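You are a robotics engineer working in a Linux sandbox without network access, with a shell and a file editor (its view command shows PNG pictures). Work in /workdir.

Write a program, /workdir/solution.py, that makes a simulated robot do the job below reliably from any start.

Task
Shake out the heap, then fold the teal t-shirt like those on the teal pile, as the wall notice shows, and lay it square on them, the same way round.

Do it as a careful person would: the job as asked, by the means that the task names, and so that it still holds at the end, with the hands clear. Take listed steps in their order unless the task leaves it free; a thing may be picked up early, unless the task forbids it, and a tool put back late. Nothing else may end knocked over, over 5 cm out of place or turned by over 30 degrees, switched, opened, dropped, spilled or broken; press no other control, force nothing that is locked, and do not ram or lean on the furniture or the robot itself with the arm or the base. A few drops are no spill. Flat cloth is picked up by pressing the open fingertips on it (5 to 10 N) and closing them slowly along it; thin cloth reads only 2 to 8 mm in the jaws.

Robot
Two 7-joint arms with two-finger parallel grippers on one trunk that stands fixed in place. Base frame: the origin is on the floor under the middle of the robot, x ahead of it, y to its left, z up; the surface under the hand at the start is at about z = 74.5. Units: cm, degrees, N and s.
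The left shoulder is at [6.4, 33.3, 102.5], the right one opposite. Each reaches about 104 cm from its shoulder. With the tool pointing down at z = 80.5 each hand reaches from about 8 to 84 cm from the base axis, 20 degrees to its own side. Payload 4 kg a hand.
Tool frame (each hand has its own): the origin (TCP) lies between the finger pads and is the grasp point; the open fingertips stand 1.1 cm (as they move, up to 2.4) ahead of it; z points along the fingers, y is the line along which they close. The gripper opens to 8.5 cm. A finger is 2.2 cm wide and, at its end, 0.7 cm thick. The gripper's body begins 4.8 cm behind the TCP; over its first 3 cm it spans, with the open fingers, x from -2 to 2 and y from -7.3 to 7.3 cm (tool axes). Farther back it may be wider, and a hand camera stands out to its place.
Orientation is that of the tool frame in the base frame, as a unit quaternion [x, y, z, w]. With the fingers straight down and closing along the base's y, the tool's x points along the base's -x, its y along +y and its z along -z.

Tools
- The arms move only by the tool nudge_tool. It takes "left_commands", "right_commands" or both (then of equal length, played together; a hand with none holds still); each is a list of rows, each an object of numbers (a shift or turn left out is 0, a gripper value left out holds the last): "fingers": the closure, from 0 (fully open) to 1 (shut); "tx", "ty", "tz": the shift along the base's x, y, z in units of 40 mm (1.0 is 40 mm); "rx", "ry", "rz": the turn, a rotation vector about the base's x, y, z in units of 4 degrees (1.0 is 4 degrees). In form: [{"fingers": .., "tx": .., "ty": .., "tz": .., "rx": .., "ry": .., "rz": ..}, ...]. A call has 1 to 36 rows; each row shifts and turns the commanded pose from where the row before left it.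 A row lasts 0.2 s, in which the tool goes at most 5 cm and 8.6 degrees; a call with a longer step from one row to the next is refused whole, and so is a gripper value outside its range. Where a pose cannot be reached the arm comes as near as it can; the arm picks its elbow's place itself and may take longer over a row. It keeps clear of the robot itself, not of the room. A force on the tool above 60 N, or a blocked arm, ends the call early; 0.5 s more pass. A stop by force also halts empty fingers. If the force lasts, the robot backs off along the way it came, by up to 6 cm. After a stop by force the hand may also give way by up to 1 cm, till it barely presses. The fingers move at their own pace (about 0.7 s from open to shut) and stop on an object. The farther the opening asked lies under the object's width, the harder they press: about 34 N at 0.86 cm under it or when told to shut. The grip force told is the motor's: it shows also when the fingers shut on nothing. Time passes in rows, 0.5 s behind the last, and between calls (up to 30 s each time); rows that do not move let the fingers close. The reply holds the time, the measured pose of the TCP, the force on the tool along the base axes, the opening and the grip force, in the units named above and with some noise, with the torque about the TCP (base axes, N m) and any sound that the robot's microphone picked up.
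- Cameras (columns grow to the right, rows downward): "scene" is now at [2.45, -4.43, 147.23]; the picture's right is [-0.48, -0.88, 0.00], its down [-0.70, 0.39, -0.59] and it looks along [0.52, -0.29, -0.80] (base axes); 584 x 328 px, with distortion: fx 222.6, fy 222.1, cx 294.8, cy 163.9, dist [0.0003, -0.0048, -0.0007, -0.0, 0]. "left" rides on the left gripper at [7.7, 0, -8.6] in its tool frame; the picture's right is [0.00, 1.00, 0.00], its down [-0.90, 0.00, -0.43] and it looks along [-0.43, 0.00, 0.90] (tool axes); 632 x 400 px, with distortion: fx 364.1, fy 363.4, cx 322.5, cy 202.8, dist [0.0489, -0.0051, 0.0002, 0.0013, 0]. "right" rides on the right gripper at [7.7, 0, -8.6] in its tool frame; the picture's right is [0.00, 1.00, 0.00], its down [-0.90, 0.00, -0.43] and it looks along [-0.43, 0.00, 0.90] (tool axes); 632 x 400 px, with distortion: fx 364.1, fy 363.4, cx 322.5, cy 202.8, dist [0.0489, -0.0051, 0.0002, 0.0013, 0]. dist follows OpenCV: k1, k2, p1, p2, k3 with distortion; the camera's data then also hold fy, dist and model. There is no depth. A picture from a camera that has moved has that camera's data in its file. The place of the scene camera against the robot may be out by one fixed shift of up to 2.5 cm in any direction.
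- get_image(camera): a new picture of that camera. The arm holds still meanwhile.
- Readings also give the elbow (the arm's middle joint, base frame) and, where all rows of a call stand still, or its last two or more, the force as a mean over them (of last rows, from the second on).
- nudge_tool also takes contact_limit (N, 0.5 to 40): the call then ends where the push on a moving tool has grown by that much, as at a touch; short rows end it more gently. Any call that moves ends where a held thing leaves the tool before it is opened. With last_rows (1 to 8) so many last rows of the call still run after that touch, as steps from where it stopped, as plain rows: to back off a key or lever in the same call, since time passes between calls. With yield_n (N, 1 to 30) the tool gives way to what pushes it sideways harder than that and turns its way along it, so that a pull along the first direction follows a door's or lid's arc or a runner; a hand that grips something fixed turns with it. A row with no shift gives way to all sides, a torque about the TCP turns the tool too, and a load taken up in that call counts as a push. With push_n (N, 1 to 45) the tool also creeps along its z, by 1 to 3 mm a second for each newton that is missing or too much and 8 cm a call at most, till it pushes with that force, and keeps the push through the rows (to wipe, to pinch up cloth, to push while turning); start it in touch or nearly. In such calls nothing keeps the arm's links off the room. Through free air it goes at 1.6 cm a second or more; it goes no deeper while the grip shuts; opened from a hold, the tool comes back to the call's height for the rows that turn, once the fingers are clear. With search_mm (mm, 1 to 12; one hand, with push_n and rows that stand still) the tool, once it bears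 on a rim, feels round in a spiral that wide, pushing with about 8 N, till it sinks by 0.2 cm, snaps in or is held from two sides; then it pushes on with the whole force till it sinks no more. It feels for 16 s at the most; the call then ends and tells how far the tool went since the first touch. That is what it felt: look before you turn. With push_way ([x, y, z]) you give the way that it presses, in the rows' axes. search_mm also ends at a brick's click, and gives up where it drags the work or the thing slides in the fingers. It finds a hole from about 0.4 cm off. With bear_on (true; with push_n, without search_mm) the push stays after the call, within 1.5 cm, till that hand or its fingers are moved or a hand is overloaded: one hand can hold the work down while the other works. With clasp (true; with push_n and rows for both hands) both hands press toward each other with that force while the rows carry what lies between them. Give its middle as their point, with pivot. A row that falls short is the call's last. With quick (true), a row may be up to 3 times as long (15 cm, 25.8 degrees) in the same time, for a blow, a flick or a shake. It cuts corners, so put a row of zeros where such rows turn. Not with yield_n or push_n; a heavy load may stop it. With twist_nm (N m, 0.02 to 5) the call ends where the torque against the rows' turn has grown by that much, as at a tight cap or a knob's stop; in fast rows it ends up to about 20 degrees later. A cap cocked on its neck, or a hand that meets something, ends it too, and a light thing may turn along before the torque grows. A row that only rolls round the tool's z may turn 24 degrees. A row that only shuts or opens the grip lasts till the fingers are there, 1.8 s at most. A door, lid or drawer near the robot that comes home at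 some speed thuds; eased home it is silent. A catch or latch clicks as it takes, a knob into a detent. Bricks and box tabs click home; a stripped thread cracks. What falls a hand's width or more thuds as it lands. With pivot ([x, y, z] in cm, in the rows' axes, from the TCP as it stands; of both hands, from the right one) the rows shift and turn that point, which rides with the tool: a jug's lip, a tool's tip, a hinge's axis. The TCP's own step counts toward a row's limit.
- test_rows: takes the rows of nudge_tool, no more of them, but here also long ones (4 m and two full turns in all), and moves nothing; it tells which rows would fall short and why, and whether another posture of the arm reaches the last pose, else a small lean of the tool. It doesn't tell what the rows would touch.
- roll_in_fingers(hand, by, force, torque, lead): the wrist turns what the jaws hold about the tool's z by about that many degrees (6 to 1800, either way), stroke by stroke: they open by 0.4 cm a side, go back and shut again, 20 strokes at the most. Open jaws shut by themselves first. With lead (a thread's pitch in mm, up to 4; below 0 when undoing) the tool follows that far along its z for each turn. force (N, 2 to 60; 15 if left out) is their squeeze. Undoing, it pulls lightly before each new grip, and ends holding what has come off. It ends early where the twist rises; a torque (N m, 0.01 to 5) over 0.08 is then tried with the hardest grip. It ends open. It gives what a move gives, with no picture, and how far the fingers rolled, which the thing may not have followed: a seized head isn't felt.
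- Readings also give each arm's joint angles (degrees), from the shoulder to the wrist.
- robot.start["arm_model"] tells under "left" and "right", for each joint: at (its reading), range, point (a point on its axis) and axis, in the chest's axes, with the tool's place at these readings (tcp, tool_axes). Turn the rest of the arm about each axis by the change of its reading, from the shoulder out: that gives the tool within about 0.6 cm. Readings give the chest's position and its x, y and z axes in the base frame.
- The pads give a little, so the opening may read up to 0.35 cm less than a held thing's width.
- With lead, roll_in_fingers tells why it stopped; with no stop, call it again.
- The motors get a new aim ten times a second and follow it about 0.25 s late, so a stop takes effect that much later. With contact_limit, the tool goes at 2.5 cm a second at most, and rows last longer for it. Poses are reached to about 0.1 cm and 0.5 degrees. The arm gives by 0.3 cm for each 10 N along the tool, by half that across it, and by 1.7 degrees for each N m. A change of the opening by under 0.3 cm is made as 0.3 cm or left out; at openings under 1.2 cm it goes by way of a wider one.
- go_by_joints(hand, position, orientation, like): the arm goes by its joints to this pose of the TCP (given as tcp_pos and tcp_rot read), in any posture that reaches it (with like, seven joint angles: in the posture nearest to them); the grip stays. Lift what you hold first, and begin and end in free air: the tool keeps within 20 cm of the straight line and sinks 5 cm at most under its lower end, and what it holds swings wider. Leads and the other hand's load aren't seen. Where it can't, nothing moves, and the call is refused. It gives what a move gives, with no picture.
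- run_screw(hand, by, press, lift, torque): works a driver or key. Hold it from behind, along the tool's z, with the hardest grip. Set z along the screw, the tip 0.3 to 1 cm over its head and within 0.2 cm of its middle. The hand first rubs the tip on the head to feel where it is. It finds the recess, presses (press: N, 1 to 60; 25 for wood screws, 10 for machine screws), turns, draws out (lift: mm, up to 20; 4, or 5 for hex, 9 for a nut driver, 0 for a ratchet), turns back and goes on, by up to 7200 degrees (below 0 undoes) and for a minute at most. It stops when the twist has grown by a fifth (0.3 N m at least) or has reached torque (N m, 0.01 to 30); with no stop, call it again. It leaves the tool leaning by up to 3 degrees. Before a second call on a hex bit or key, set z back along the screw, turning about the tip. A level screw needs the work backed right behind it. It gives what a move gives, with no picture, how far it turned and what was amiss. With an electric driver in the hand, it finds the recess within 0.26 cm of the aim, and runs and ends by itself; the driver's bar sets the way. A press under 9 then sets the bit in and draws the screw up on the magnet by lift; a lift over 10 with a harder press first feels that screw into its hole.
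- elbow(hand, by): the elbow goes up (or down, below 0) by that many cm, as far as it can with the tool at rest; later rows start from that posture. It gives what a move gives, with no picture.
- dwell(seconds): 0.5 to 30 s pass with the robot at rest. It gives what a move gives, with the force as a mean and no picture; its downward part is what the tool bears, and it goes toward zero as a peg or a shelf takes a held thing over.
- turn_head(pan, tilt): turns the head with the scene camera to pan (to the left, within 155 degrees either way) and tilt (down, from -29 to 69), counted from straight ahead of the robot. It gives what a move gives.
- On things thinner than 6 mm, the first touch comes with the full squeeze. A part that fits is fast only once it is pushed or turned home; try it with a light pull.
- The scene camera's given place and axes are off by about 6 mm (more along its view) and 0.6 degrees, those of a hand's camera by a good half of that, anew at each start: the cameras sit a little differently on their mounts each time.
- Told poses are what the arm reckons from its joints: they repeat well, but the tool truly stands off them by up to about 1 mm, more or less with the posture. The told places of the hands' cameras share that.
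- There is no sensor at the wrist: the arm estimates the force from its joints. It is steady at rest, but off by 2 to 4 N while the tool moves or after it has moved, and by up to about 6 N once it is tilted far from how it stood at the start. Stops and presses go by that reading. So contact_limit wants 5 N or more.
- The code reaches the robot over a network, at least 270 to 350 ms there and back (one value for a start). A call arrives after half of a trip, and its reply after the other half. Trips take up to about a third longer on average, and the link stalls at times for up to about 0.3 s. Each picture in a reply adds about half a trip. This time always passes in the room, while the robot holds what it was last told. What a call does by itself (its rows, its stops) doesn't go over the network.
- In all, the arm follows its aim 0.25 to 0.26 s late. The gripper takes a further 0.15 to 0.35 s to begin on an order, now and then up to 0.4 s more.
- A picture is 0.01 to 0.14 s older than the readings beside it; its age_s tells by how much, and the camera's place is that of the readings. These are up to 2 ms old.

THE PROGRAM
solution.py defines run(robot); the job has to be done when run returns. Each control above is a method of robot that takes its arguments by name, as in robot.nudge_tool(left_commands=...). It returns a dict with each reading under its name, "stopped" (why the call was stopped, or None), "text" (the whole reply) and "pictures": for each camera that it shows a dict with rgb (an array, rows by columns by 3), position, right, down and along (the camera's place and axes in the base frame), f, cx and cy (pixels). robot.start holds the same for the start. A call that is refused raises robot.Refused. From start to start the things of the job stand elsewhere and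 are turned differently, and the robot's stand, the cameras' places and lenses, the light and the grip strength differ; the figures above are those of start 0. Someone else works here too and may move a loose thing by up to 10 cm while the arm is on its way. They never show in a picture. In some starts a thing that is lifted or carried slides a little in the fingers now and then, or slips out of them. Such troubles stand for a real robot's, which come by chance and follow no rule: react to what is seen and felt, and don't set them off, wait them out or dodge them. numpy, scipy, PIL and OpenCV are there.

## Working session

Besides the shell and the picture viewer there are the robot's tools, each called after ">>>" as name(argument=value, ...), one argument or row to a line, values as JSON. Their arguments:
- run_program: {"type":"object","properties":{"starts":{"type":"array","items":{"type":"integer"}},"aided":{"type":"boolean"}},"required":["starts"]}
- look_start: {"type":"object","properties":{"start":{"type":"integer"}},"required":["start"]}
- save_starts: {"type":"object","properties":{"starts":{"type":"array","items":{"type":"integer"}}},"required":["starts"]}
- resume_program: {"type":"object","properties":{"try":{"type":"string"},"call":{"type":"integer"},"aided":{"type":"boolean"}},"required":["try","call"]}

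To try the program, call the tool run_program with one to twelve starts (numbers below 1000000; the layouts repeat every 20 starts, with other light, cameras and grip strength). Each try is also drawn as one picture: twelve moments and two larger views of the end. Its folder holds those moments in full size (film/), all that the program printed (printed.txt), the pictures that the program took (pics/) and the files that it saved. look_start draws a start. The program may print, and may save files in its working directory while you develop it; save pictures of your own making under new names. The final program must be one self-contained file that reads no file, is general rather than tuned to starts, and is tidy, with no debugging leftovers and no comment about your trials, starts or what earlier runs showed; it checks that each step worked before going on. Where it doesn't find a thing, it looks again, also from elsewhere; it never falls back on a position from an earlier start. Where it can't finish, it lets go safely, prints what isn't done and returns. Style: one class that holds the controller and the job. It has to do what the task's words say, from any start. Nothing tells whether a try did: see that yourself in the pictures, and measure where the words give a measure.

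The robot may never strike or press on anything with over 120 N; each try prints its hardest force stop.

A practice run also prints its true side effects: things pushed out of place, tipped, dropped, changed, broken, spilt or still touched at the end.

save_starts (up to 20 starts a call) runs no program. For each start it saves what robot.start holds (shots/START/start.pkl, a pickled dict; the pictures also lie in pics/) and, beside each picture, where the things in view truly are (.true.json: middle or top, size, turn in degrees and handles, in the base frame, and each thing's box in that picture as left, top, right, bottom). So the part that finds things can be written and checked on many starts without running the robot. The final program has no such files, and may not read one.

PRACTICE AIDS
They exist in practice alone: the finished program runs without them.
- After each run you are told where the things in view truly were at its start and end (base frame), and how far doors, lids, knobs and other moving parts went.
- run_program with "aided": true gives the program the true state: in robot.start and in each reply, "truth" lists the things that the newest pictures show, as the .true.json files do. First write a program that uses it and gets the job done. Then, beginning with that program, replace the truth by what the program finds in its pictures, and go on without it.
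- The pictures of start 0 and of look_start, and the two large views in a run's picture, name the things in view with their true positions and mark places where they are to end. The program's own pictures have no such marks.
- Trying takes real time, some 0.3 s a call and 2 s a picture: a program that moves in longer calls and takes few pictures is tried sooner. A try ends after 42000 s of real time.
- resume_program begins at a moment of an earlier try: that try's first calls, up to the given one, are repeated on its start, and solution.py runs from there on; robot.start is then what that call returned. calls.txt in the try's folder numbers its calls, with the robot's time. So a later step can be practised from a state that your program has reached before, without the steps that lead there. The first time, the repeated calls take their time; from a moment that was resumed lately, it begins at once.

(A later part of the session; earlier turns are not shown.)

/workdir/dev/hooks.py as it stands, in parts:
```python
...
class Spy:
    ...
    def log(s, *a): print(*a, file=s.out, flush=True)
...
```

```bash
cd /workdir; ls dev dev/src; cat dev/hooks.py dev/x23.py dev/build.sh
```

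```text
dev:
__pycache__
a.pkl
a.png
a123.png
a456.png
af.pkl
b.pkl
b.png
b123.png
b456.png
batch.t0
bf.pkl
bot.py
build.sh
cloth.py
dry.py
dry2.py
exp006.py
exp019.py
exp020.py
exp021.py
exp022.py
geo.py
hands.py
hooks.py
ix.py
jit.py
kin.py
lib.py
mock.py
mont.py
o.png
o2.png
per.py
r.png
r2.pkl
r3.pkl
r4.pkl
render.py
run2.sh
s.png
s2.pkl
s3.pkl
s4.pkl
src
t1.py
t10.py
t11.py
t12.py
t13.py
t14.py
t15.py
t2.py
t3.py
t4.py
t5.py
t6.py
t7.py
t8.py
t9.py
tl.py
tm.py
tv.py
two.sh
x23.py

dev/src:
a_base.py
b_ctl.py
e_pile.py


# ---- dev hooks
import json, os, sys, time
np.set_printoptions(precision=1, suppress=True, linewidth=190)
DRY = bool(os.environ.get('DRY'))
def start_no():
    try: return int(os.getcwd().split('start')[-1])
    except Exception: return int(os.environ.get('START', 0))
def tt(p): return (np.asarray(p, float) - ORIGIN) @ AXES.T
class Spy:
    def __init__(s, r):
        s.r = r; s.start = r.start; s.Refused = r.Refused; s.t0 = time.time(); s.out = sys.stdout if DRY else open('log.txt', 'w'); s.n = 0; s.last = r.start; s.slabs = None; s.shirt = None; s.prev = ''; s.limit = None
        s.log('begin', time.strftime('%H:%M:%S'))
    def log(s, *a): print(*a, file=s.out, flush=True)
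    def who(s):
        f = sys._getframe(2); o = []
        while f:
            if f.f_code.co_name not in ('play', 'view', 'run', 'dev', '<module>', 'f', 'work') and 'self' in f.f_locals and isinstance(f.f_locals['self'], ShirtFolder): o.append(f.f_code.co_name)
            f = f.f_back
        return '<'.join(o[:2])
    def nudge_tool(s, **k):
        if s.limit and time.time() > s.limit: raise KeyboardInterrupt
        r = s.last = s.r.nudge_tool(**k); s.n += 1; o = f"#{s.n}[{r['t']:.1f}|{time.time()-s.t0:.0f}] {s.who()}({len(k.get('left_commands') or k.get('right_commands'))})"
        for h in (L, R):
            if h + '_commands' in k:
                p = tt(np.array(r[h+'_tcp_pos']) + 2.4 * Rotation.from_quat(r[h+'_tcp_rot']).as_matrix()[:, 2])
                o += f" {h[0].upper()}{p} F{(AXES@r[h+'_ft_force']).round().astype(int)} g{r[h+'_finger_gap']:.2f}" + (f" q{','.join(str(round(x)) for x in r[h+'_joint angles'])}" if DRY or r['stopped'] else '')
        for l in r['text'].split('\n'):
            if l and not l.startswith(('t:', 'left_', 'right_', 'chest', 'head pan', 'stops so far', 'taken')) and 'allow a turn' not in l: o += '\n   ! ' + l[:200]
        s.log(o); return r
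    def get_image(s, camera):
        r = s.r.get_image(camera=camera); s.n += 1; tr = r.get('truth'); o = ''; sl = []
        for t in (tr['things'] if isinstance(tr, dict) else tr or []):
            if 'own_corners' in t: s.shirt = t; o += f" shirt {tt(t['own_corners']).round(1).tolist()} neck {tt(t['neck'])} open {t['lies_open']} top {t['top_z']-74.5:.1f}"
            elif 'folded' in t['name']: sl.append(np.r_[tt(t['centre']), t['yaw'] + 135])
        if sl: s.slabs = sorted(sl, key=lambda x: -x[2]); o += ' pile ' + ' '.join(str(x[[0, 1, 3]]) for x in s.slabs)
        s.log(f'#{s.n} pic {camera}' + (o if o != s.prev else '')); s.prev = o; return r
    def turn_head(s, **k): s.n += 1; s.last = s.r.turn_head(**k); return s.last
    def dwell(s, **k): s.n += 1; s.last = s.r.dwell(**k); return s.last
def dev(robot, f, minutes=None):
    spy = Spy(robot); c = ShirtFolder(spy); c.log = spy.log; g = globals(); g['print'] = spy.log
    if minutes: spy.limit = time.time() + 60 * minutes
    for name in ('fit', 'box'):
        def wrap(fn=g[name], name=name):
            def w(*a, **k):
                r = fn(*a, **k); spy.log('  ', name, sys._getframe(1).f_code.co_name, r[0], np.round(r[1], 2).tolist()); return r
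            return w
        g[name] = wrap()
    try: f(c)
    except RuntimeError as e: spy.log('ERROR', e)
    except KeyboardInterrupt: spy.log('LATE')
    finally: json.dump({k: np.asarray(v).tolist() for k, v in spy.last.items() if 'joint angles' in k or 'gap' in k}, open('end.json', 'w'))
def job(c):
    c.robot.turn_head(pan=-50,tilt=40)
    c.go({L:pose((-34,38),22,85,15)}); c.look(np.array([-11,74.])); c.look(np.array([-11,86.]))
    home=c.find_pile(np.array([60,78.]))
    c.push_pile(np.array([26,69.,0])); c.robot.get_image(camera='scene'); c.find_pile(np.array([26,69.]))
    c.push_pile(home); c.robot.get_image(camera='scene'); c.find_pile(home[:2])
def run(robot): dev(robot,job)
#!/bin/sh
# build.sh [experiment]: solution.py = src/* (+ hooks + experiment)
cd /workdir/dev
if [ -n "$1" ]; then cat src/[a-y]_*.py hooks.py $1.py > ../solution.py; else cat src/*.py > ../solution.py; fi
```

```bash
cd /workdir/dev; cat src/a_base.py src/b_ctl.py
```

```text
"""Shake out the teal t-shirt, fold it as the wall notice shows and lay it on the pile.

Places are given in the table's frame: u runs to the right along the table, v away from the
robot and z up from its top, in cm. A *frame* is (u, v, turn) of a thing lying on the table.
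A *pose* of a hand is (u, v, z) of its shut fingertips, their lean from straight down toward
u and v, and the heading of the hand's camera, in degrees.

Only the right hand reaches the pile, and it takes two hands to lay the folded shirt down flat.
So the pile is slid to where both reach, and slid back with the shirt on it.
"""
import re
from types import SimpleNamespace

import cv2
import numpy as np
from scipy import ndimage
from scipy.spatial.transform import Rotation

L, R = "left", "right"
AXES = np.array([[-1, -1, 0], [1, -1, 0], [0, 0, 2 ** .5]]) / 2 ** .5   # u, v, z in the base frame
ORIGIN = np.array([0, 0, 74.5])
NEAR_EDGE, BACK_EDGE = 48.6, 120.5
SHOULDER = {L: AXES @ ([6.4, 33.3, 102.5] - ORIGIN), R: AXES @ ([6.4, -33.3, 102.5] - ORIGIN)}
UPPER_ARM, FOREARM, HAND, FINGERTIP = 42.08, 31.44, 33.35, 2.4
OPEN, EMPTY = 8.5, 0.15                 # openings: widest, and less than any cloth reads

# One half of the flat shirt, from the middle of its hem, and the size of a folded one.
HEM, PIT, CUFF, TIP = (22.4, 0), (22.6, 40), (26.2, 37.3), (35.4, 48)
SLEEVE_TOP, SHOULDER_END, NECK = (28.6, 55), (20.5, 60.6), (7.8, 67)
WIDTH, LENGTH, PILE_TOP = 28.6, 37.2, 3.9

# The map that pictures are drawn onto.
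PIXELS = 4.0
MAP_U, MAP_V = np.meshgrid(np.arange(-66, 104, 1 / PIXELS), np.arange(36, 121, 1 / PIXELS))
MAP_CORNER = np.array([MAP_U[0, 0], MAP_V[0, 0]])


def unit(azimuth):
    angle = np.radians(azimuth)
    return np.stack([np.cos(angle), np.sin(angle)], -1)


def bearing(way):
    return np.degrees(np.arctan2(way[..., 1], way[..., 0]))


def place(frame, points):
    """Where points given in a frame (or in each of many frames) lie on the table."""
    frame, points = np.asarray(frame, float), np.asarray(points, float)
    if frame.ndim > 1 and points.ndim > 1:
        frame = frame[:, None]
    turn = frame[..., 2]
    return frame[..., :2] + points[..., :1] * unit(turn) + points[..., 1:] * unit(turn + 90)


def within(frame, points):
    """Points on the table, as seen from a frame."""
    return place([0, 0, -frame[2]], np.asarray(points) - frame[:2])


def outline(corners, side=1, step=1.0):
    """Evenly spaced points and their outward normals along an anticlockwise polyline."""
    corners = np.array(corners, float)
    run = np.r_[0, np.cumsum(np.linalg.norm(np.diff(corners, axis=0), axis=1))]
    marks = np.arange(step / 2, run[-1], step)
    points = np.stack([np.interp(marks, run, corners[:, k]) for k in (0, 1)], 1)
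    normals = unit(bearing(np.gradient(points, axis=0)) - 90)
    return np.stack([points, normals]) * [side, 1]


# ---------------------------------------------------------------- poses of the hands

def pose(at, height, azimuth=90.0, tilt=0.0, heading=None):
    """Fingertips over `at`, leaning by `tilt` toward `azimuth`."""
    return np.r_[at[:2], height, tilt * unit(azimuth), azimuth if heading is None else heading]


def shifted(p, way=(0, 0), up=0.0):
    return p + np.r_[way, up, 0, 0, 0]


def attitude(p):
    """The tool's axes (as columns) in the table's frame."""
    p = np.asarray(p)
    lean = Rotation.from_rotvec(np.radians(np.stack([p[..., 4], -p[..., 3], 0 * p[..., 3]], -1)))
    down = Rotation.from_euler("xz", np.stack([0 * p[..., 5] + 180, p[..., 5]], -1), degrees=True)
    return (lean * down).as_matrix()


def pose_from(tips, axes, near):
    """The pose of these tool axes, with its heading unwound to lie near `near`."""
    lean = np.degrees(np.arccos(np.clip(-axes[2, 2], -1, 1))) * unit(bearing(axes[:, 2]))
    heading = -bearing((attitude(np.r_[tips, lean, 0]).T @ axes)[:, 0])
    return np.r_[tips, lean, (heading - near + 180) % 360 - 180 + near]


def pointing(lean):
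    tilt = np.radians(np.linalg.norm(lean, axis=-1, keepdims=True))
    return np.concatenate([np.sin(tilt) * unit(bearing(lean)), -np.cos(tilt)], -1)


def strain(hand, tips, way):
    """How far the elbow and the wrist go beyond their easy range with the fingers along `way`."""
    wrist = np.asarray(tips) - HAND * way - SHOULDER[hand]
    out = np.hypot(wrist[..., 0], wrist[..., 1])
    span = np.hypot(out, wrist[..., 2])
    elbow = np.arccos(np.clip((span ** 2 - UPPER_ARM ** 2 - FOREARM ** 2) / (2 * UPPER_ARM * FOREARM), -1, 1))
    slope = np.arctan2(out, wrist[..., 2]) + elbow \
        - np.arctan2(FOREARM * np.sin(elbow), UPPER_ARM + FOREARM * np.cos(elbow))
    outward = (way[..., :2] * wrist[..., :2]).sum(-1) / out
    bend = np.degrees(np.arccos(np.clip(np.sin(slope) * outward + np.cos(slope) * way[..., 2], -1, 1)))
    bend *= np.sign(np.cos(slope) * outward - np.sin(slope) * way[..., 2])
    excess = [20 * (span - 71.5), 6 * (np.degrees(elbow) - 141), 3 * (10 - bend), 3 * (bend - 105), 3 * (12 - out)]
    return np.maximum(excess, 0).sum(0)


def eased(hand, p):
    """The pose, leaning more or less where the arm needs it."""
    way = p[3:5] + 8 * unit(bearing(p[:2] - SHOULDER[hand][:2]))
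    more = np.arange(-60, 100, .5)
    leans = p[3:5] + more[:, None] * unit(bearing(way))
    return np.r_[p[:3], leans[np.argmin(np.abs(more) + strain(hand, p[:3], pointing(leans)))], p[5]]


def fingertip_retreat(gap):
    """How far open fingertips stand behind shut ones."""
    return 1.3 * (gap / OPEN) ** 2.6


def stance(hand, at, closing, gap, height=0.0, scoop=0.0, pitch=0.0, heading=None, firm=False):
    """A reachable pose whose lower fingertip rests at `height`, the jaws' middle over `at`.

    The jaws close along azimuth `closing` (if `firm`, exactly; else the tips are kept level
    instead). They lean by `scoop` that way, and by about `pitch` toward the camera's heading.
    """
    wanted = bearing(at - SHOULDER[hand][:2]) if heading is None else heading
    square = closing + 90 + 180 * np.round((wanted - closing - 90) / 180)
    swing, bank = ([0.], np.arange(-10, 11, 2.)) if firm else (np.arange(-60, 61, 2.), [0.])
    swing, bank, nod = (g.ravel() for g in np.meshgrid(swing, bank, np.arange(-30, 66, 1.)))
    sideways = (bank + scoop) * np.sign(unit(closing) @ unit(square + 90))
    axes = Rotation.from_euler("yxz", np.c_[nod, 180 + sideways, square + swing], degrees=True).as_matrix()
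    cost = np.abs(swing) + 1.5 * np.abs(bank) + .7 * np.abs(nod - pitch)
    axes = axes[np.argmin(cost + strain(hand, np.r_[at, height + 1], axes[:, :, 2]))]
    tips = np.r_[at, height] + fingertip_retreat(gap) * axes[:, 2]
    tips[:2] += .8 * np.clip(4 * axes[2, 0], -1, 1) * axes[:2, 0]
    tips[2] += 1.1 * abs(axes[2, 0]) + (gap / 2 + .7) * abs(axes[2, 1])
    return pose_from(tips, axes, square)


def arc(start, end, rise):
    """Waypoints that carry a held edge over from one pose to another."""
    shape = (.1, .4), (.4, 1), (.6, 1), (.88, .5), (1, 0)
    return [shifted(start + (end - start) * share, up=rise * part) for share, part in shape]


# ---------------------------------------------------------------- pictures

def project(picture, points):
    """Pixel places of points given in the table's frame."""
    camera = np.array([picture[k] for k in ("right", "down", "along")], float)
    seen = (points @ AXES + ORIGIN - np.array(picture["position"], float)) @ camera.T
    x, y = (seen[..., k] / np.maximum(seen[..., 2], 1e-3) for k in (0, 1))
    k1, k2, p1, p2, k3 = picture["dist"]
    r2 = np.minimum(x * x + y * y, 4)
    radial = 1 + k1 * r2 + k2 * r2 ** 2 + k3 * r2 ** 3
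    return (picture["f"] * (x * radial + 2 * p1 * x * y + p2 * (r2 + 2 * x * x)) + picture["cx"],
            picture["fy"] * (y * radial + p1 * (r2 + 2 * y * y) + 2 * p2 * x * y) + picture["cy"])


def unhidden(picture, gap):
    """The pixels of a hand's camera that its own fingers leave free."""
    free = np.ones(picture["rgb"].shape[:2], np.float32)
    tip = FINGERTIP + .1 - fingertip_retreat(gap)
    profile = (-.15, tip), (1.2, tip), (-.15, -3), (2.2, -1.5), (4.5, -5)
    for side in (-1, 1):
        finger = np.array([[x, side * (gap / 2 + y), z] for x in (-1.3, 1.3) for y, z in profile])
        seen = (finger - [7.7, 0, -8.6]) @ np.array([[0, 1, 0], [-.9, 0, -.43], [-.43, 0, .9]]).T
        pixels = seen[:, :2] / seen[:, 2:] * picture["f"] + [picture["cx"], picture["cy"]]
        cv2.fillConvexPoly(free, cv2.convexHull(pixels.astype(np.int32)), 0)
    free[:3] = 0
    return cv2.erode(free, np.ones((9, 9)))


def top_view(picture, gap, height):
    """A hand's picture on the map, for things at this height: what is seen, teal, and print."""
    cols, rows = (a.astype(np.float32) for a in project(picture, np.dstack([MAP_U, MAP_V, 0 * MAP_U + height])))
    rgb = cv2.remap(cv2.GaussianBlur(picture["rgb"].astype(np.float32), (0, 0), .7), cols, rows, cv2.INTER_LINEAR)
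    seen = cv2.remap(unhidden(picture, gap), cols, rows, cv2.INTER_LINEAR) > .99
    hue = np.log((rgb[..., 1] + rgb[..., 2]) / 2 + 6) - np.log(rgb[..., 0] + 6)
    on_table = hue[seen & (MAP_V > NEAR_EDGE + 1.5)]
    table_hue = np.percentile(on_table, 15) if on_table.size else 0
    teal = ndimage.binary_opening(seen & (hue > min(table_hue, .3) + .33))
    away, nearest = ndimage.distance_transform_edt(~seen, return_indices=True)
    cloth = ndimage.binary_fill_holes(teal[tuple(nearest)] & (away < 6 * PIXELS))
    return SimpleNamespace(rgb=rgb, seen=seen, cloth=cloth, printed=cloth & seen & ~teal)


def patch(view, near, least=40):
    """The patch of cloth nearest to a place, with its rim and the distance from that; or None."""
    labels, _ = ndimage.label(view.cloth)
    large = np.bincount(labels[view.seen], minlength=labels.max() + 1) > least * PIXELS ** 2
    large[0] = False
    if not large.any():
        return None
    mask = labels == labels.flat[np.argmin(np.where(large[labels], np.hypot(MAP_U - near[0], MAP_V - near[1]), 1e9))]
    outside = ndimage.distance_transform_edt(~mask) - ndimage.distance_transform_edt(mask) + mask - .5
    outside = ndimage.gaussian_filter(outside / PIXELS, 1)
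    rim = max(cv2.findContours(mask.astype(np.uint8), cv2.RETR_EXTERNAL, cv2.CHAIN_APPROX_NONE)[0], key=len)
    rim = outline(rim[::-1, 0] / PIXELS + MAP_CORNER, step=.5)[0]
    return SimpleNamespace(
        mask=mask, seen=view.seen.astype(np.float32), outside=outside, slope=np.gradient(outside, 1 / PIXELS)[::-1],
        rim=rim, points=np.c_[MAP_U[mask], MAP_V[mask]], area=mask.sum() / PIXELS ** 2,
        print_points=np.c_[MAP_U[mask & view.printed], MAP_V[mask & view.printed]])


def sample(field, points):
    cells = (np.asarray(points) - MAP_CORNER) * PIXELS
    return ndimage.map_coordinates(field, [cells[..., 1], cells[..., 0]], order=1, mode="nearest")


def fit(cloth, shape, guesses, tolerance=.8):
    """The frame in which an outline best follows the patch's rim, and the share of it that does."""
    frames = np.atleast_2d(np.array(guesses, float))
    for scale in (4, 3, 2, 2, 1.5, 1, 1, tolerance, tolerance, tolerance, None):
        points = place(frames, shape[0])
        miss, seen = sample(cloth.outside, points), sample(cloth.seen, points) > .9
        slope = np.stack([sample(s, points) for s in cloth.slope], -1)
        alike = seen & ((slope * place(frames * [0, 0, 1], shape[1])).sum(-1) > .3)
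        if scale:
            arm = points - frames[:, None, :2]
            rate = np.dstack([slope, np.radians(slope[..., 1] * arm[..., 0] - slope[..., 0] * arm[..., 1])])
            weight = alike / (1 + (miss / scale) ** 2) ** 2
            normal = np.einsum("gp,gpi,gpj->gij", weight, rate, rate) + np.diag([.2, .2, .02])
            frames = frames - np.linalg.solve(normal, np.einsum("gp,gpi,gp->gi", weight, rate, miss)[..., None])[..., 0]
    share = (alike * np.exp(-(miss / tolerance) ** 2 / 2)).sum(1) / np.maximum(seen.sum(1), .7 * seen.shape[1])
    return frames[np.argmax(share)], share.max()


def edge_along(cloth, start, azimuth, reach):
    """Where a line from inside the patch leaves it, if that is in view; else None."""
    line = start + np.arange(0, reach, .05)[:, None] * unit(azimuth)
    beyond = np.nonzero(sample(cloth.outside, line) > 0)[0]
    if len(beyond) and beyond[0] and sample(cloth.seen, line[beyond[:1]])[0] > .9:
        return line[beyond[0]]
    return None


def box(cloth):
    """The frame and the size of the upright rectangle that a folded shirt fills."""
    def spans(turn, share):
        return np.percentile(place([0, 0, -turn], cloth.rim), [share, 100 - share], axis=0)
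    turn = min(np.arange(-40, 40, .5), key=lambda t: np.prod(np.diff(spans(t, 4), axis=0)))
    low, high = np.c_[spans(turn, 9)[:, 0], spans(turn, 1.5)[:, 1]]
    return np.r_[place([0, 0, turn], (low + high) / 2), turn], high - low


class ShirtFolder:
    """Drives the two arms and does the job. A step that goes wrong raises RuntimeError."""

    def __init__(self, robot):
        self.robot = robot
        self.reading = robot.start
        self.poses = {}                 # where each hand will be once the queued rows have run
        self.rows = []                  # per row: hand -> (pose, opening or None)
        self.holding = set()
        self.pile = None                # the pile's frame when last seen
        for hand in (L, R):
            self.resync(hand)

    # ------------------------------------------------------------ moving

    def measured(self, hand):
        """The place of the hand's TCP and its axes, in the base frame."""
        return np.array(self.reading[hand + "_tcp_pos"]), Rotation.from_quat(self.reading[hand + "_tcp_rot"]).as_matrix()

    def resync(self, hand):
        tcp, axes = self.measured(hand)
        tips = AXES @ (tcp + FINGERTIP * axes[:, 2] - ORIGIN)
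        self.poses[hand] = pose_from(tips, AXES @ axes, self.poses[hand][5] if hand in self.poses else 90)

    def gap(self, hand):
        return self.reading[hand + "_finger_gap"]

    def go(self, paths, step=4.8, turn=8.0, gaps=None):
        """Queue a joint move of the hands through their waypoints (or to a single pose)."""
        paths = {hand: list(np.atleast_2d(path)) for hand, path in paths.items()}
        count = max(map(len, paths.values()))
        fine, effort = {}, 1e-9
        for hand, path in paths.items():
            path = [self.poses[hand]] * (count + 1 - len(path)) + path
            between = [eased(hand, p) for a, b in zip(path, path[1:]) for p in np.linspace(a, b, 17)[1:]]
            fine[hand] = np.array(path[:1] + between)
            axes = attitude(fine[hand])
            shifts = np.linalg.norm(np.diff(fine[hand][:, :3] - FINGERTIP * axes[:, :, 2], axis=0), axis=1)
            turns = np.degrees(Rotation.from_matrix(axes[1:] @ axes[:-1].transpose(0, 2, 1)).magnitude())
            effort = np.maximum(effort, np.maximum(shifts / step, turns / turn))
            self.poses[hand] = fine[hand][-1]
        run = np.r_[0, np.cumsum(effort)]
        for mark in np.linspace(0, run[-1], int(np.ceil(run[-1])) + 1)[1:]:
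            self.rows.append({hand: (np.array([np.interp(mark, run, column) for column in fine[hand].T]),
                                     (gaps or {}).get(hand)) for hand in paths})

    def creep(self, gaps, count, way=(0, 0), up=.05):
        """Queue rows that barely move, while the fingers go to these openings."""
        for _ in range(count):
            for hand in gaps:
                self.poses[hand] = shifted(self.poses[hand], way, up)
            self.rows.append({hand: (self.poses[hand], gap) for hand, gap in gaps.items()})

    def commands(self, hand, rows, longest):
        tcp, axes = self.measured(hand)
        commands = []
        for row in rows:
            p, gap = row.get(hand, (None, None))
            shift = turn = np.zeros(3)
            if p is not None:
                aim = AXES.T @ attitude(p)
                shift = p[:3] @ AXES + ORIGIN - FINGERTIP * aim[:, 2] - tcp
                turn = Rotation.from_matrix(aim @ axes.T).as_rotvec(degrees=True)
                shift = shift * min(1, 4.98 * longest / (np.linalg.norm(shift) + 1e-9))
                turn = turn * min(1, 8.55 * longest / (np.linalg.norm(turn) + 1e-9))
                tcp, axes = tcp + shift, Rotation.from_rotvec(turn, degrees=True).as_matrix() @ axes
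            commands.append(dict(zip(("tx", "ty", "tz", "rx", "ry", "rz"), (np.r_[shift, turn] / 4).tolist())))
            if gap is not None:
                commands[-1]["fingers"] = float(1 - gap / OPEN)
        return commands

    def play(self, **options):
        """Run the queued rows, and check that the hands got there and kept what they held."""
        rows, self.rows = self.rows, []
        while rows:
            part = rows[:int(np.ceil(len(rows) / np.ceil(len(rows) / 36)))]
            hands = [hand for hand in (L, R) if any(hand in row for row in part)]
            self.reading = self.robot.nudge_tool(
                **{hand + "_commands": self.commands(hand, part, 3 if options.get("quick") else 1) for hand in hands},
                **options)
            self.holding -= {hand for row in part for hand in row if row[hand][1]}
            stop = str(self.reading["stopped"] or "")
            row = re.search(r"stopped in row (\d+)", self.reading["text"])
            trouble = None
            if any(self.gap(hand) < EMPTY for hand in self.holding):
                trouble = "the cloth slipped out of the fingers"
            elif stop and not (row and "left the tool" in self.reading["text"]):
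                trouble = "a move was stopped: " + stop
            elif "out of reach" in self.reading["text"]:
                trouble = "a place is out of reach"
            if trouble:
                for hand in (L, R):
                    self.resync(hand)
                raise RuntimeError(trouble)
            rows = rows[max(1, int(row.group(1)) - 1) if stop else len(part):]

    # ------------------------------------------------------------ looking

    def view(self, hand, height=.4):
        return top_view(self.robot.get_image(camera=hand)["pictures"][hand], self.gap(hand), height)

    def overhead(self, at):
        """The right hand's pose from which its camera sees the table round a place."""
        spot = np.array([at[0], at[1] - 6])
        return pose(spot, 51, np.clip(bearing(spot - SHOULDER[R][:2]) + 5, 62, 95), 22, 90)

    def look(self, at, height=.4):
        """Bring the right hand over a place, open, and return what its camera sees."""
        here, there = self.poses[R], self.overhead(at)
        clear = [shifted(here, up=14 - here[2])] if here[2] < 12 else []
        self.go({R: clear + [there]}, gaps={R: OPEN})
        self.play()
        return self.view(R, height)
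```

```bash
cd /workdir/dev; cat src/e_pile.py; cat dry2.py
```

```text
    # ------------------------------------------------------------ the pile

    def find_pile(self, near):
        """Look at the pile from right above it, and note its frame."""
        half = np.array([WIDTH, LENGTH]) / 2
        shape = outline(half * [(-1, .75), (-1, -1), (1, -1), (1, .75)])
        for _ in range(4):
            cloth = patch(self.look(near, PILE_TOP - .6), near, least=300)
            if cloth is None:
                near = np.array([(near[0] + 30) % 90, 78])
                continue
            frame, share = fit(cloth, shape, [np.r_[cloth.points.mean(0), turn] for turn in range(-30, 31, 15)])
            if share > .6 and np.linalg.norm(frame[:2] - near[:2]) < 9:
                self.pile = frame
                return frame
            near = frame[:2]
        raise RuntimeError("the pile is not in view")

    def push_pile(self, goal):
        """Slide the pile along one arc to a frame, with both open fingertips against a long side."""
        start = self.pile
        turn, chord = goal[2] - start[2], goal[:2] - start[:2]
        way = within(np.r_[0, 0, start[2] + turn / 2], chord)
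        side = -np.sign(way[0])
        offset = np.clip((WIDTH / 2 * way[1] * side + 300 * np.radians(turn)) / -way[0], -9, 9)
        frames = [np.r_[start[:2] + share * place([0, 0, turn * (share - 1) / 2], chord), start[2] + turn * share]
                  for share in np.linspace(0, 1, 7)]

        def against(frame, clear):
            at = place(frame, [side * (WIDTH / 2 + 1.1 + clear), offset])
            return stance(R, at, frame[2] + 90, OPEN, .5, pitch=0 if side > 0 else 20, heading=0, firm=True)

        ready = against(start, 3.5)
        self.go({R: [shifted(ready, up=16), ready]}, gaps={R: OPEN})
        self.go({R: against(start, -1)}, step=1.2)
        self.go({R: [against(frame, 0) for frame in frames[1:]]}, step=3)
        self.go({R: against(goal, 3.5)}, step=2)
        self.play()

    def move_pile(self, goal, tolerance):
        """Push the pile until it lies this near to a frame."""
        for _ in range(3):
            self.push_pile(goal)
            miss = within(goal, self.find_pile(goal[:2])[:2])
            if abs(miss[0]) < tolerance:
                return
        raise RuntimeError("the pile did not go where it was pushed")

"""dry2.py START [end.json]: kinematic run of solution.py with drawn pictures"""
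import sys,os,json,importlib.util
sys.path.insert(0,'/workdir/dev'); os.environ['DRY']='1'; os.environ['START']=sys.argv[1]
from mock import *
import cv2
sp=importlib.util.spec_from_file_location('sol','/workdir/solution.py'); x=importlib.util.module_from_spec(sp); sp.loader.exec_module(x)
class M(Mock):
    things={}
    def nudge_tool(s,**k):
        r=Mock.nudge_tool(s,**k); r['text']+=f"clear {s.clear} j6 {np.round(s.j6)} dq {s.dq:.0f}"*bool(s.clear[0]<14 or s.j6[0]<9 or s.dq>22 or s.j6[1]>112); return r
    def get_image(s,camera):
        p=dict(s.start['pictures'][camera]); s.t+=.4
        if camera!='scene':
            c,Rm,_,_=s.arm[camera].fk(s.q[camera]); p.update(position=c+Rm@[7.7,0,-8.6],right=Rm@[0,1,0],down=Rm@[-.903,0,-.43],along=Rm@[-.43,0,.903])
        im=np.full(p['rgb'].shape,(150,160,158),np.uint8)
        for poly,z in s.things.values():
            P=x.outline(np.r_[poly,poly[:1]])[0]; cv2.fillPoly(im,[(np.stack(x.project(p,np.c_[P,0*P[:,0]+z]),1).clip(-3e3,3e3)*8).astype(np.int32)],(40,110,115),shift=3)
        p['rgb']=im; return {'pictures':{camera:p}}
m=M(int(sys.argv[1]))
if len(sys.argv)>2:
    st=json.load(open(sys.argv[2]))
    for h in ('left','right'): m.q[h]=np.array(st[h+'_joint angles'],float); m.gap[h]=st[h+'_finger_gap']
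    m.start={**m.start,**m.rep(),'pictures':m.start['pictures']}
def slab(F,w=28.6,h=37.2): return x.place(F,np.array([(-1,-1),(1,-1),(1,1),(-1,1)])*[w/2,h/2])
half=np.array([x.HEM,x.PIT,x.CUFF,x.TIP,x.SLEEVE_TOP,x.SHOULDER_END,x.NECK]); SHIRT=np.r_[half,[(0,64.5)],half[::-1]*[-1,1]]
def after(name,f):
    if hasattr(x.ShirtFolder,name):
        o=getattr(x.ShirtFolder,name)
        def w(c,*a,**k): r=o(c,*a,**k); f(c,*a); return r
        setattr(x.ShirtFolder,name,w)
m.things['pile']=slab(eval(os.environ.get('PILE','(65.7,76.2,-4)'))),3.3
after('push_pile',lambda c,g:m.things.update(pile=(slab(g),3.3)))
if os.path.exists('/workdir/dev/script.py'): exec(open('/workdir/dev/script.py').read())
os.makedirs('/tmp/dry',exist_ok=True); os.chdir('/tmp/dry'); x.run(m)
```

```bash
cd /workdir/dev; python3 - <<'E'
s=open('hooks.py').read()
s=s.replace("def log(s, *a): print(*a, file=s.out, flush=True)","def log(s, *a): s.out.write(' '.join(map(str, a)) + '\\n'); s.out.flush()")
open('hooks.py','w').write(s)
E
sh build.sh x23; time python3 dry2.py 0; PILE="(68,84,12)" python3 dry2.py 2; PILE="(53,71,-13)" python3 dry2.py 3
```

```text
begin 16:05:29
#2[9.4|0] look(35) L[-34.  38.  22.] F[0 0 0] g8.50 q59,30,36,84,-27,59,33 R[-11.  68.  51.] F[0 0 0] g8.50 q-1,17,-4,48,16,99,-42
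#3 pic right
#4[11.3|0] look(3) R[-11.  80.  51.] F[0 0 0] g8.50 q-9,31,-2,26,14,101,-32
#5 pic right
#6[15.6|1] look<find_pile(15) R[60. 72. 51.] F[0 0 0] g8.50 q-88,30,14,26,-18,102,47
#7 pic right
   fit find_pile [65.7 76.1 -4.1] 0.99
#8[24.1|1] push_pile(36) R[44.9 66.4 -0.8] F[0 0 0] g8.50 q-64,45,23,103,-27,38,-33
#9 pic scene
#10[28.4|1] look<find_pile(15) R[26. 63. 51.] F[0 0 0] g8.50 q-41,-8,13,75,0,91,10
#11 pic right
   fit find_pile [26. 69. -0.] 1.0
#12[36.7|1] push_pile(35) R[48.3 81.  -0.3] F[0 0 0] g8.50 q-62,54,2,79,25,45,-94
#13 pic scene
#14[41.0|1] look<find_pile(15) R[65.7 70.1 51. ] F[0 0 0] g8.50 q-107,33,-31,26,12,96,44
#15 pic right
   fit find_pile [65.7 76.1 -4. ] 1.0
begin 16:05:31
#2[9.4|0] look(35) L[-34.  38.  22.] F[0 0 0] g8.50 q51,28,23,83,-18,57,26 R[-11.  68.  51.] F[0 0 0] g8.50 q-29,25,-65,46,46,107,-57
#3 pic right
#4[11.3|0] look(3) R[-11.  80.  51.] F[0 0 0] g8.50 q-21,37,-59,25,57,108,-42
#5 pic right
#6[15.6|0] look<find_pile(15) R[60. 72. 51.] F[0 0 0] g8.50 q-106,39,-73,24,50,106,30
#7 pic right
   fit find_pile [68.  83.9 12. ] 1.0
#8[17.3|1] look<find_pile(2) R[68.  77.9 51. ] F[0 0 0] g8.50 q-109,43,-74,26,51,89,32
#9 pic right
   fit find_pile [68.  84.  12.1] 1.0
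#10[25.6|1] push_pile(35) R[44.9 64.1 -0.8] F[0 0 0] g8.50 q-112,56,-53,105,58,51,-104
#11 pic scene
#12[29.9|1] look<find_pile(15) R[26. 63. 51.] F[0 0 0] g8.50 q-132,27,-125,73,38,102,-23
#13 pic right
   fit find_pile [26. 69. -0.] 1.0
#14[38.4|1] push_pile(36) R[50.3 82.2 -0.3] F[0 0 0] g8.50 q-84,59,-35,81,63,53,-99
#15 pic scene
#16[42.5|1] look<find_pile(14) R[68. 78. 51.] F[0 0 0] g8.50 q-108,42,-69,26,47,88,33
#17 pic right
   fit find_pile [68.1 83.9 12.2] 1.0
begin 16:05:33
#2[9.4|0] look(35) L[-34.  38.  22.] F[0 0 0] g8.50 q51,28,23,83,-18,57,26 R[-11.  68.  51.] F[0 0 0] g8.50 q25,18,43,49,-3,97,-31
#3 pic right
#4[11.3|0] look(3) R[-11.  80.  51.] F[0 0 0] g8.50 q3,32,42,27,-17,101,-23
#5 pic right
#6[15.6|0] look<find_pile(15) R[60. 72. 51.] F[0 0 0] g8.50 q-78,32,50,27,-43,105,53
#7 pic right
   fit find_pile [ 53.  71. -13.] 1.0
#8[17.5|1] look<find_pile(3) R[53. 65. 51.] F[0 0 0] g8.50 q-58,17,55,53,-27,97,57
#9 pic right
   fit find_pile [ 53.   70.9 -13. ] 1.0
#10[25.2|1] push_pile(32) R[44.9 68.9 -0.8] F[0 0 0] g8.50 q-43,58,58,99,-58,58,-11
#11 pic scene
#12[29.5|1] look<find_pile(15) R[26. 63. 51.] F[0 0 0] g8.50 q15,-16,47,76,19,94,-7
#13 pic right
   fit find_pile [26. 69. -0.] 1.0
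#14[37.0|1] push_pile(31) R[36.9 80.1 -0.3] F[0 0 0] g8.50 q-29,59,42,84,-20,48,-79
#15 pic scene
#16[41.5|1] look<find_pile(16) R[53.  64.9 51. ] F[0 0 0] g8.50 q-71,14,33,53,-18,95,52
#17 pic right
   fit find_pile [ 53.   70.9 -13. ] 1.0
real	0m1.852s
user	0m1.940s
sys	0m0.120s
```

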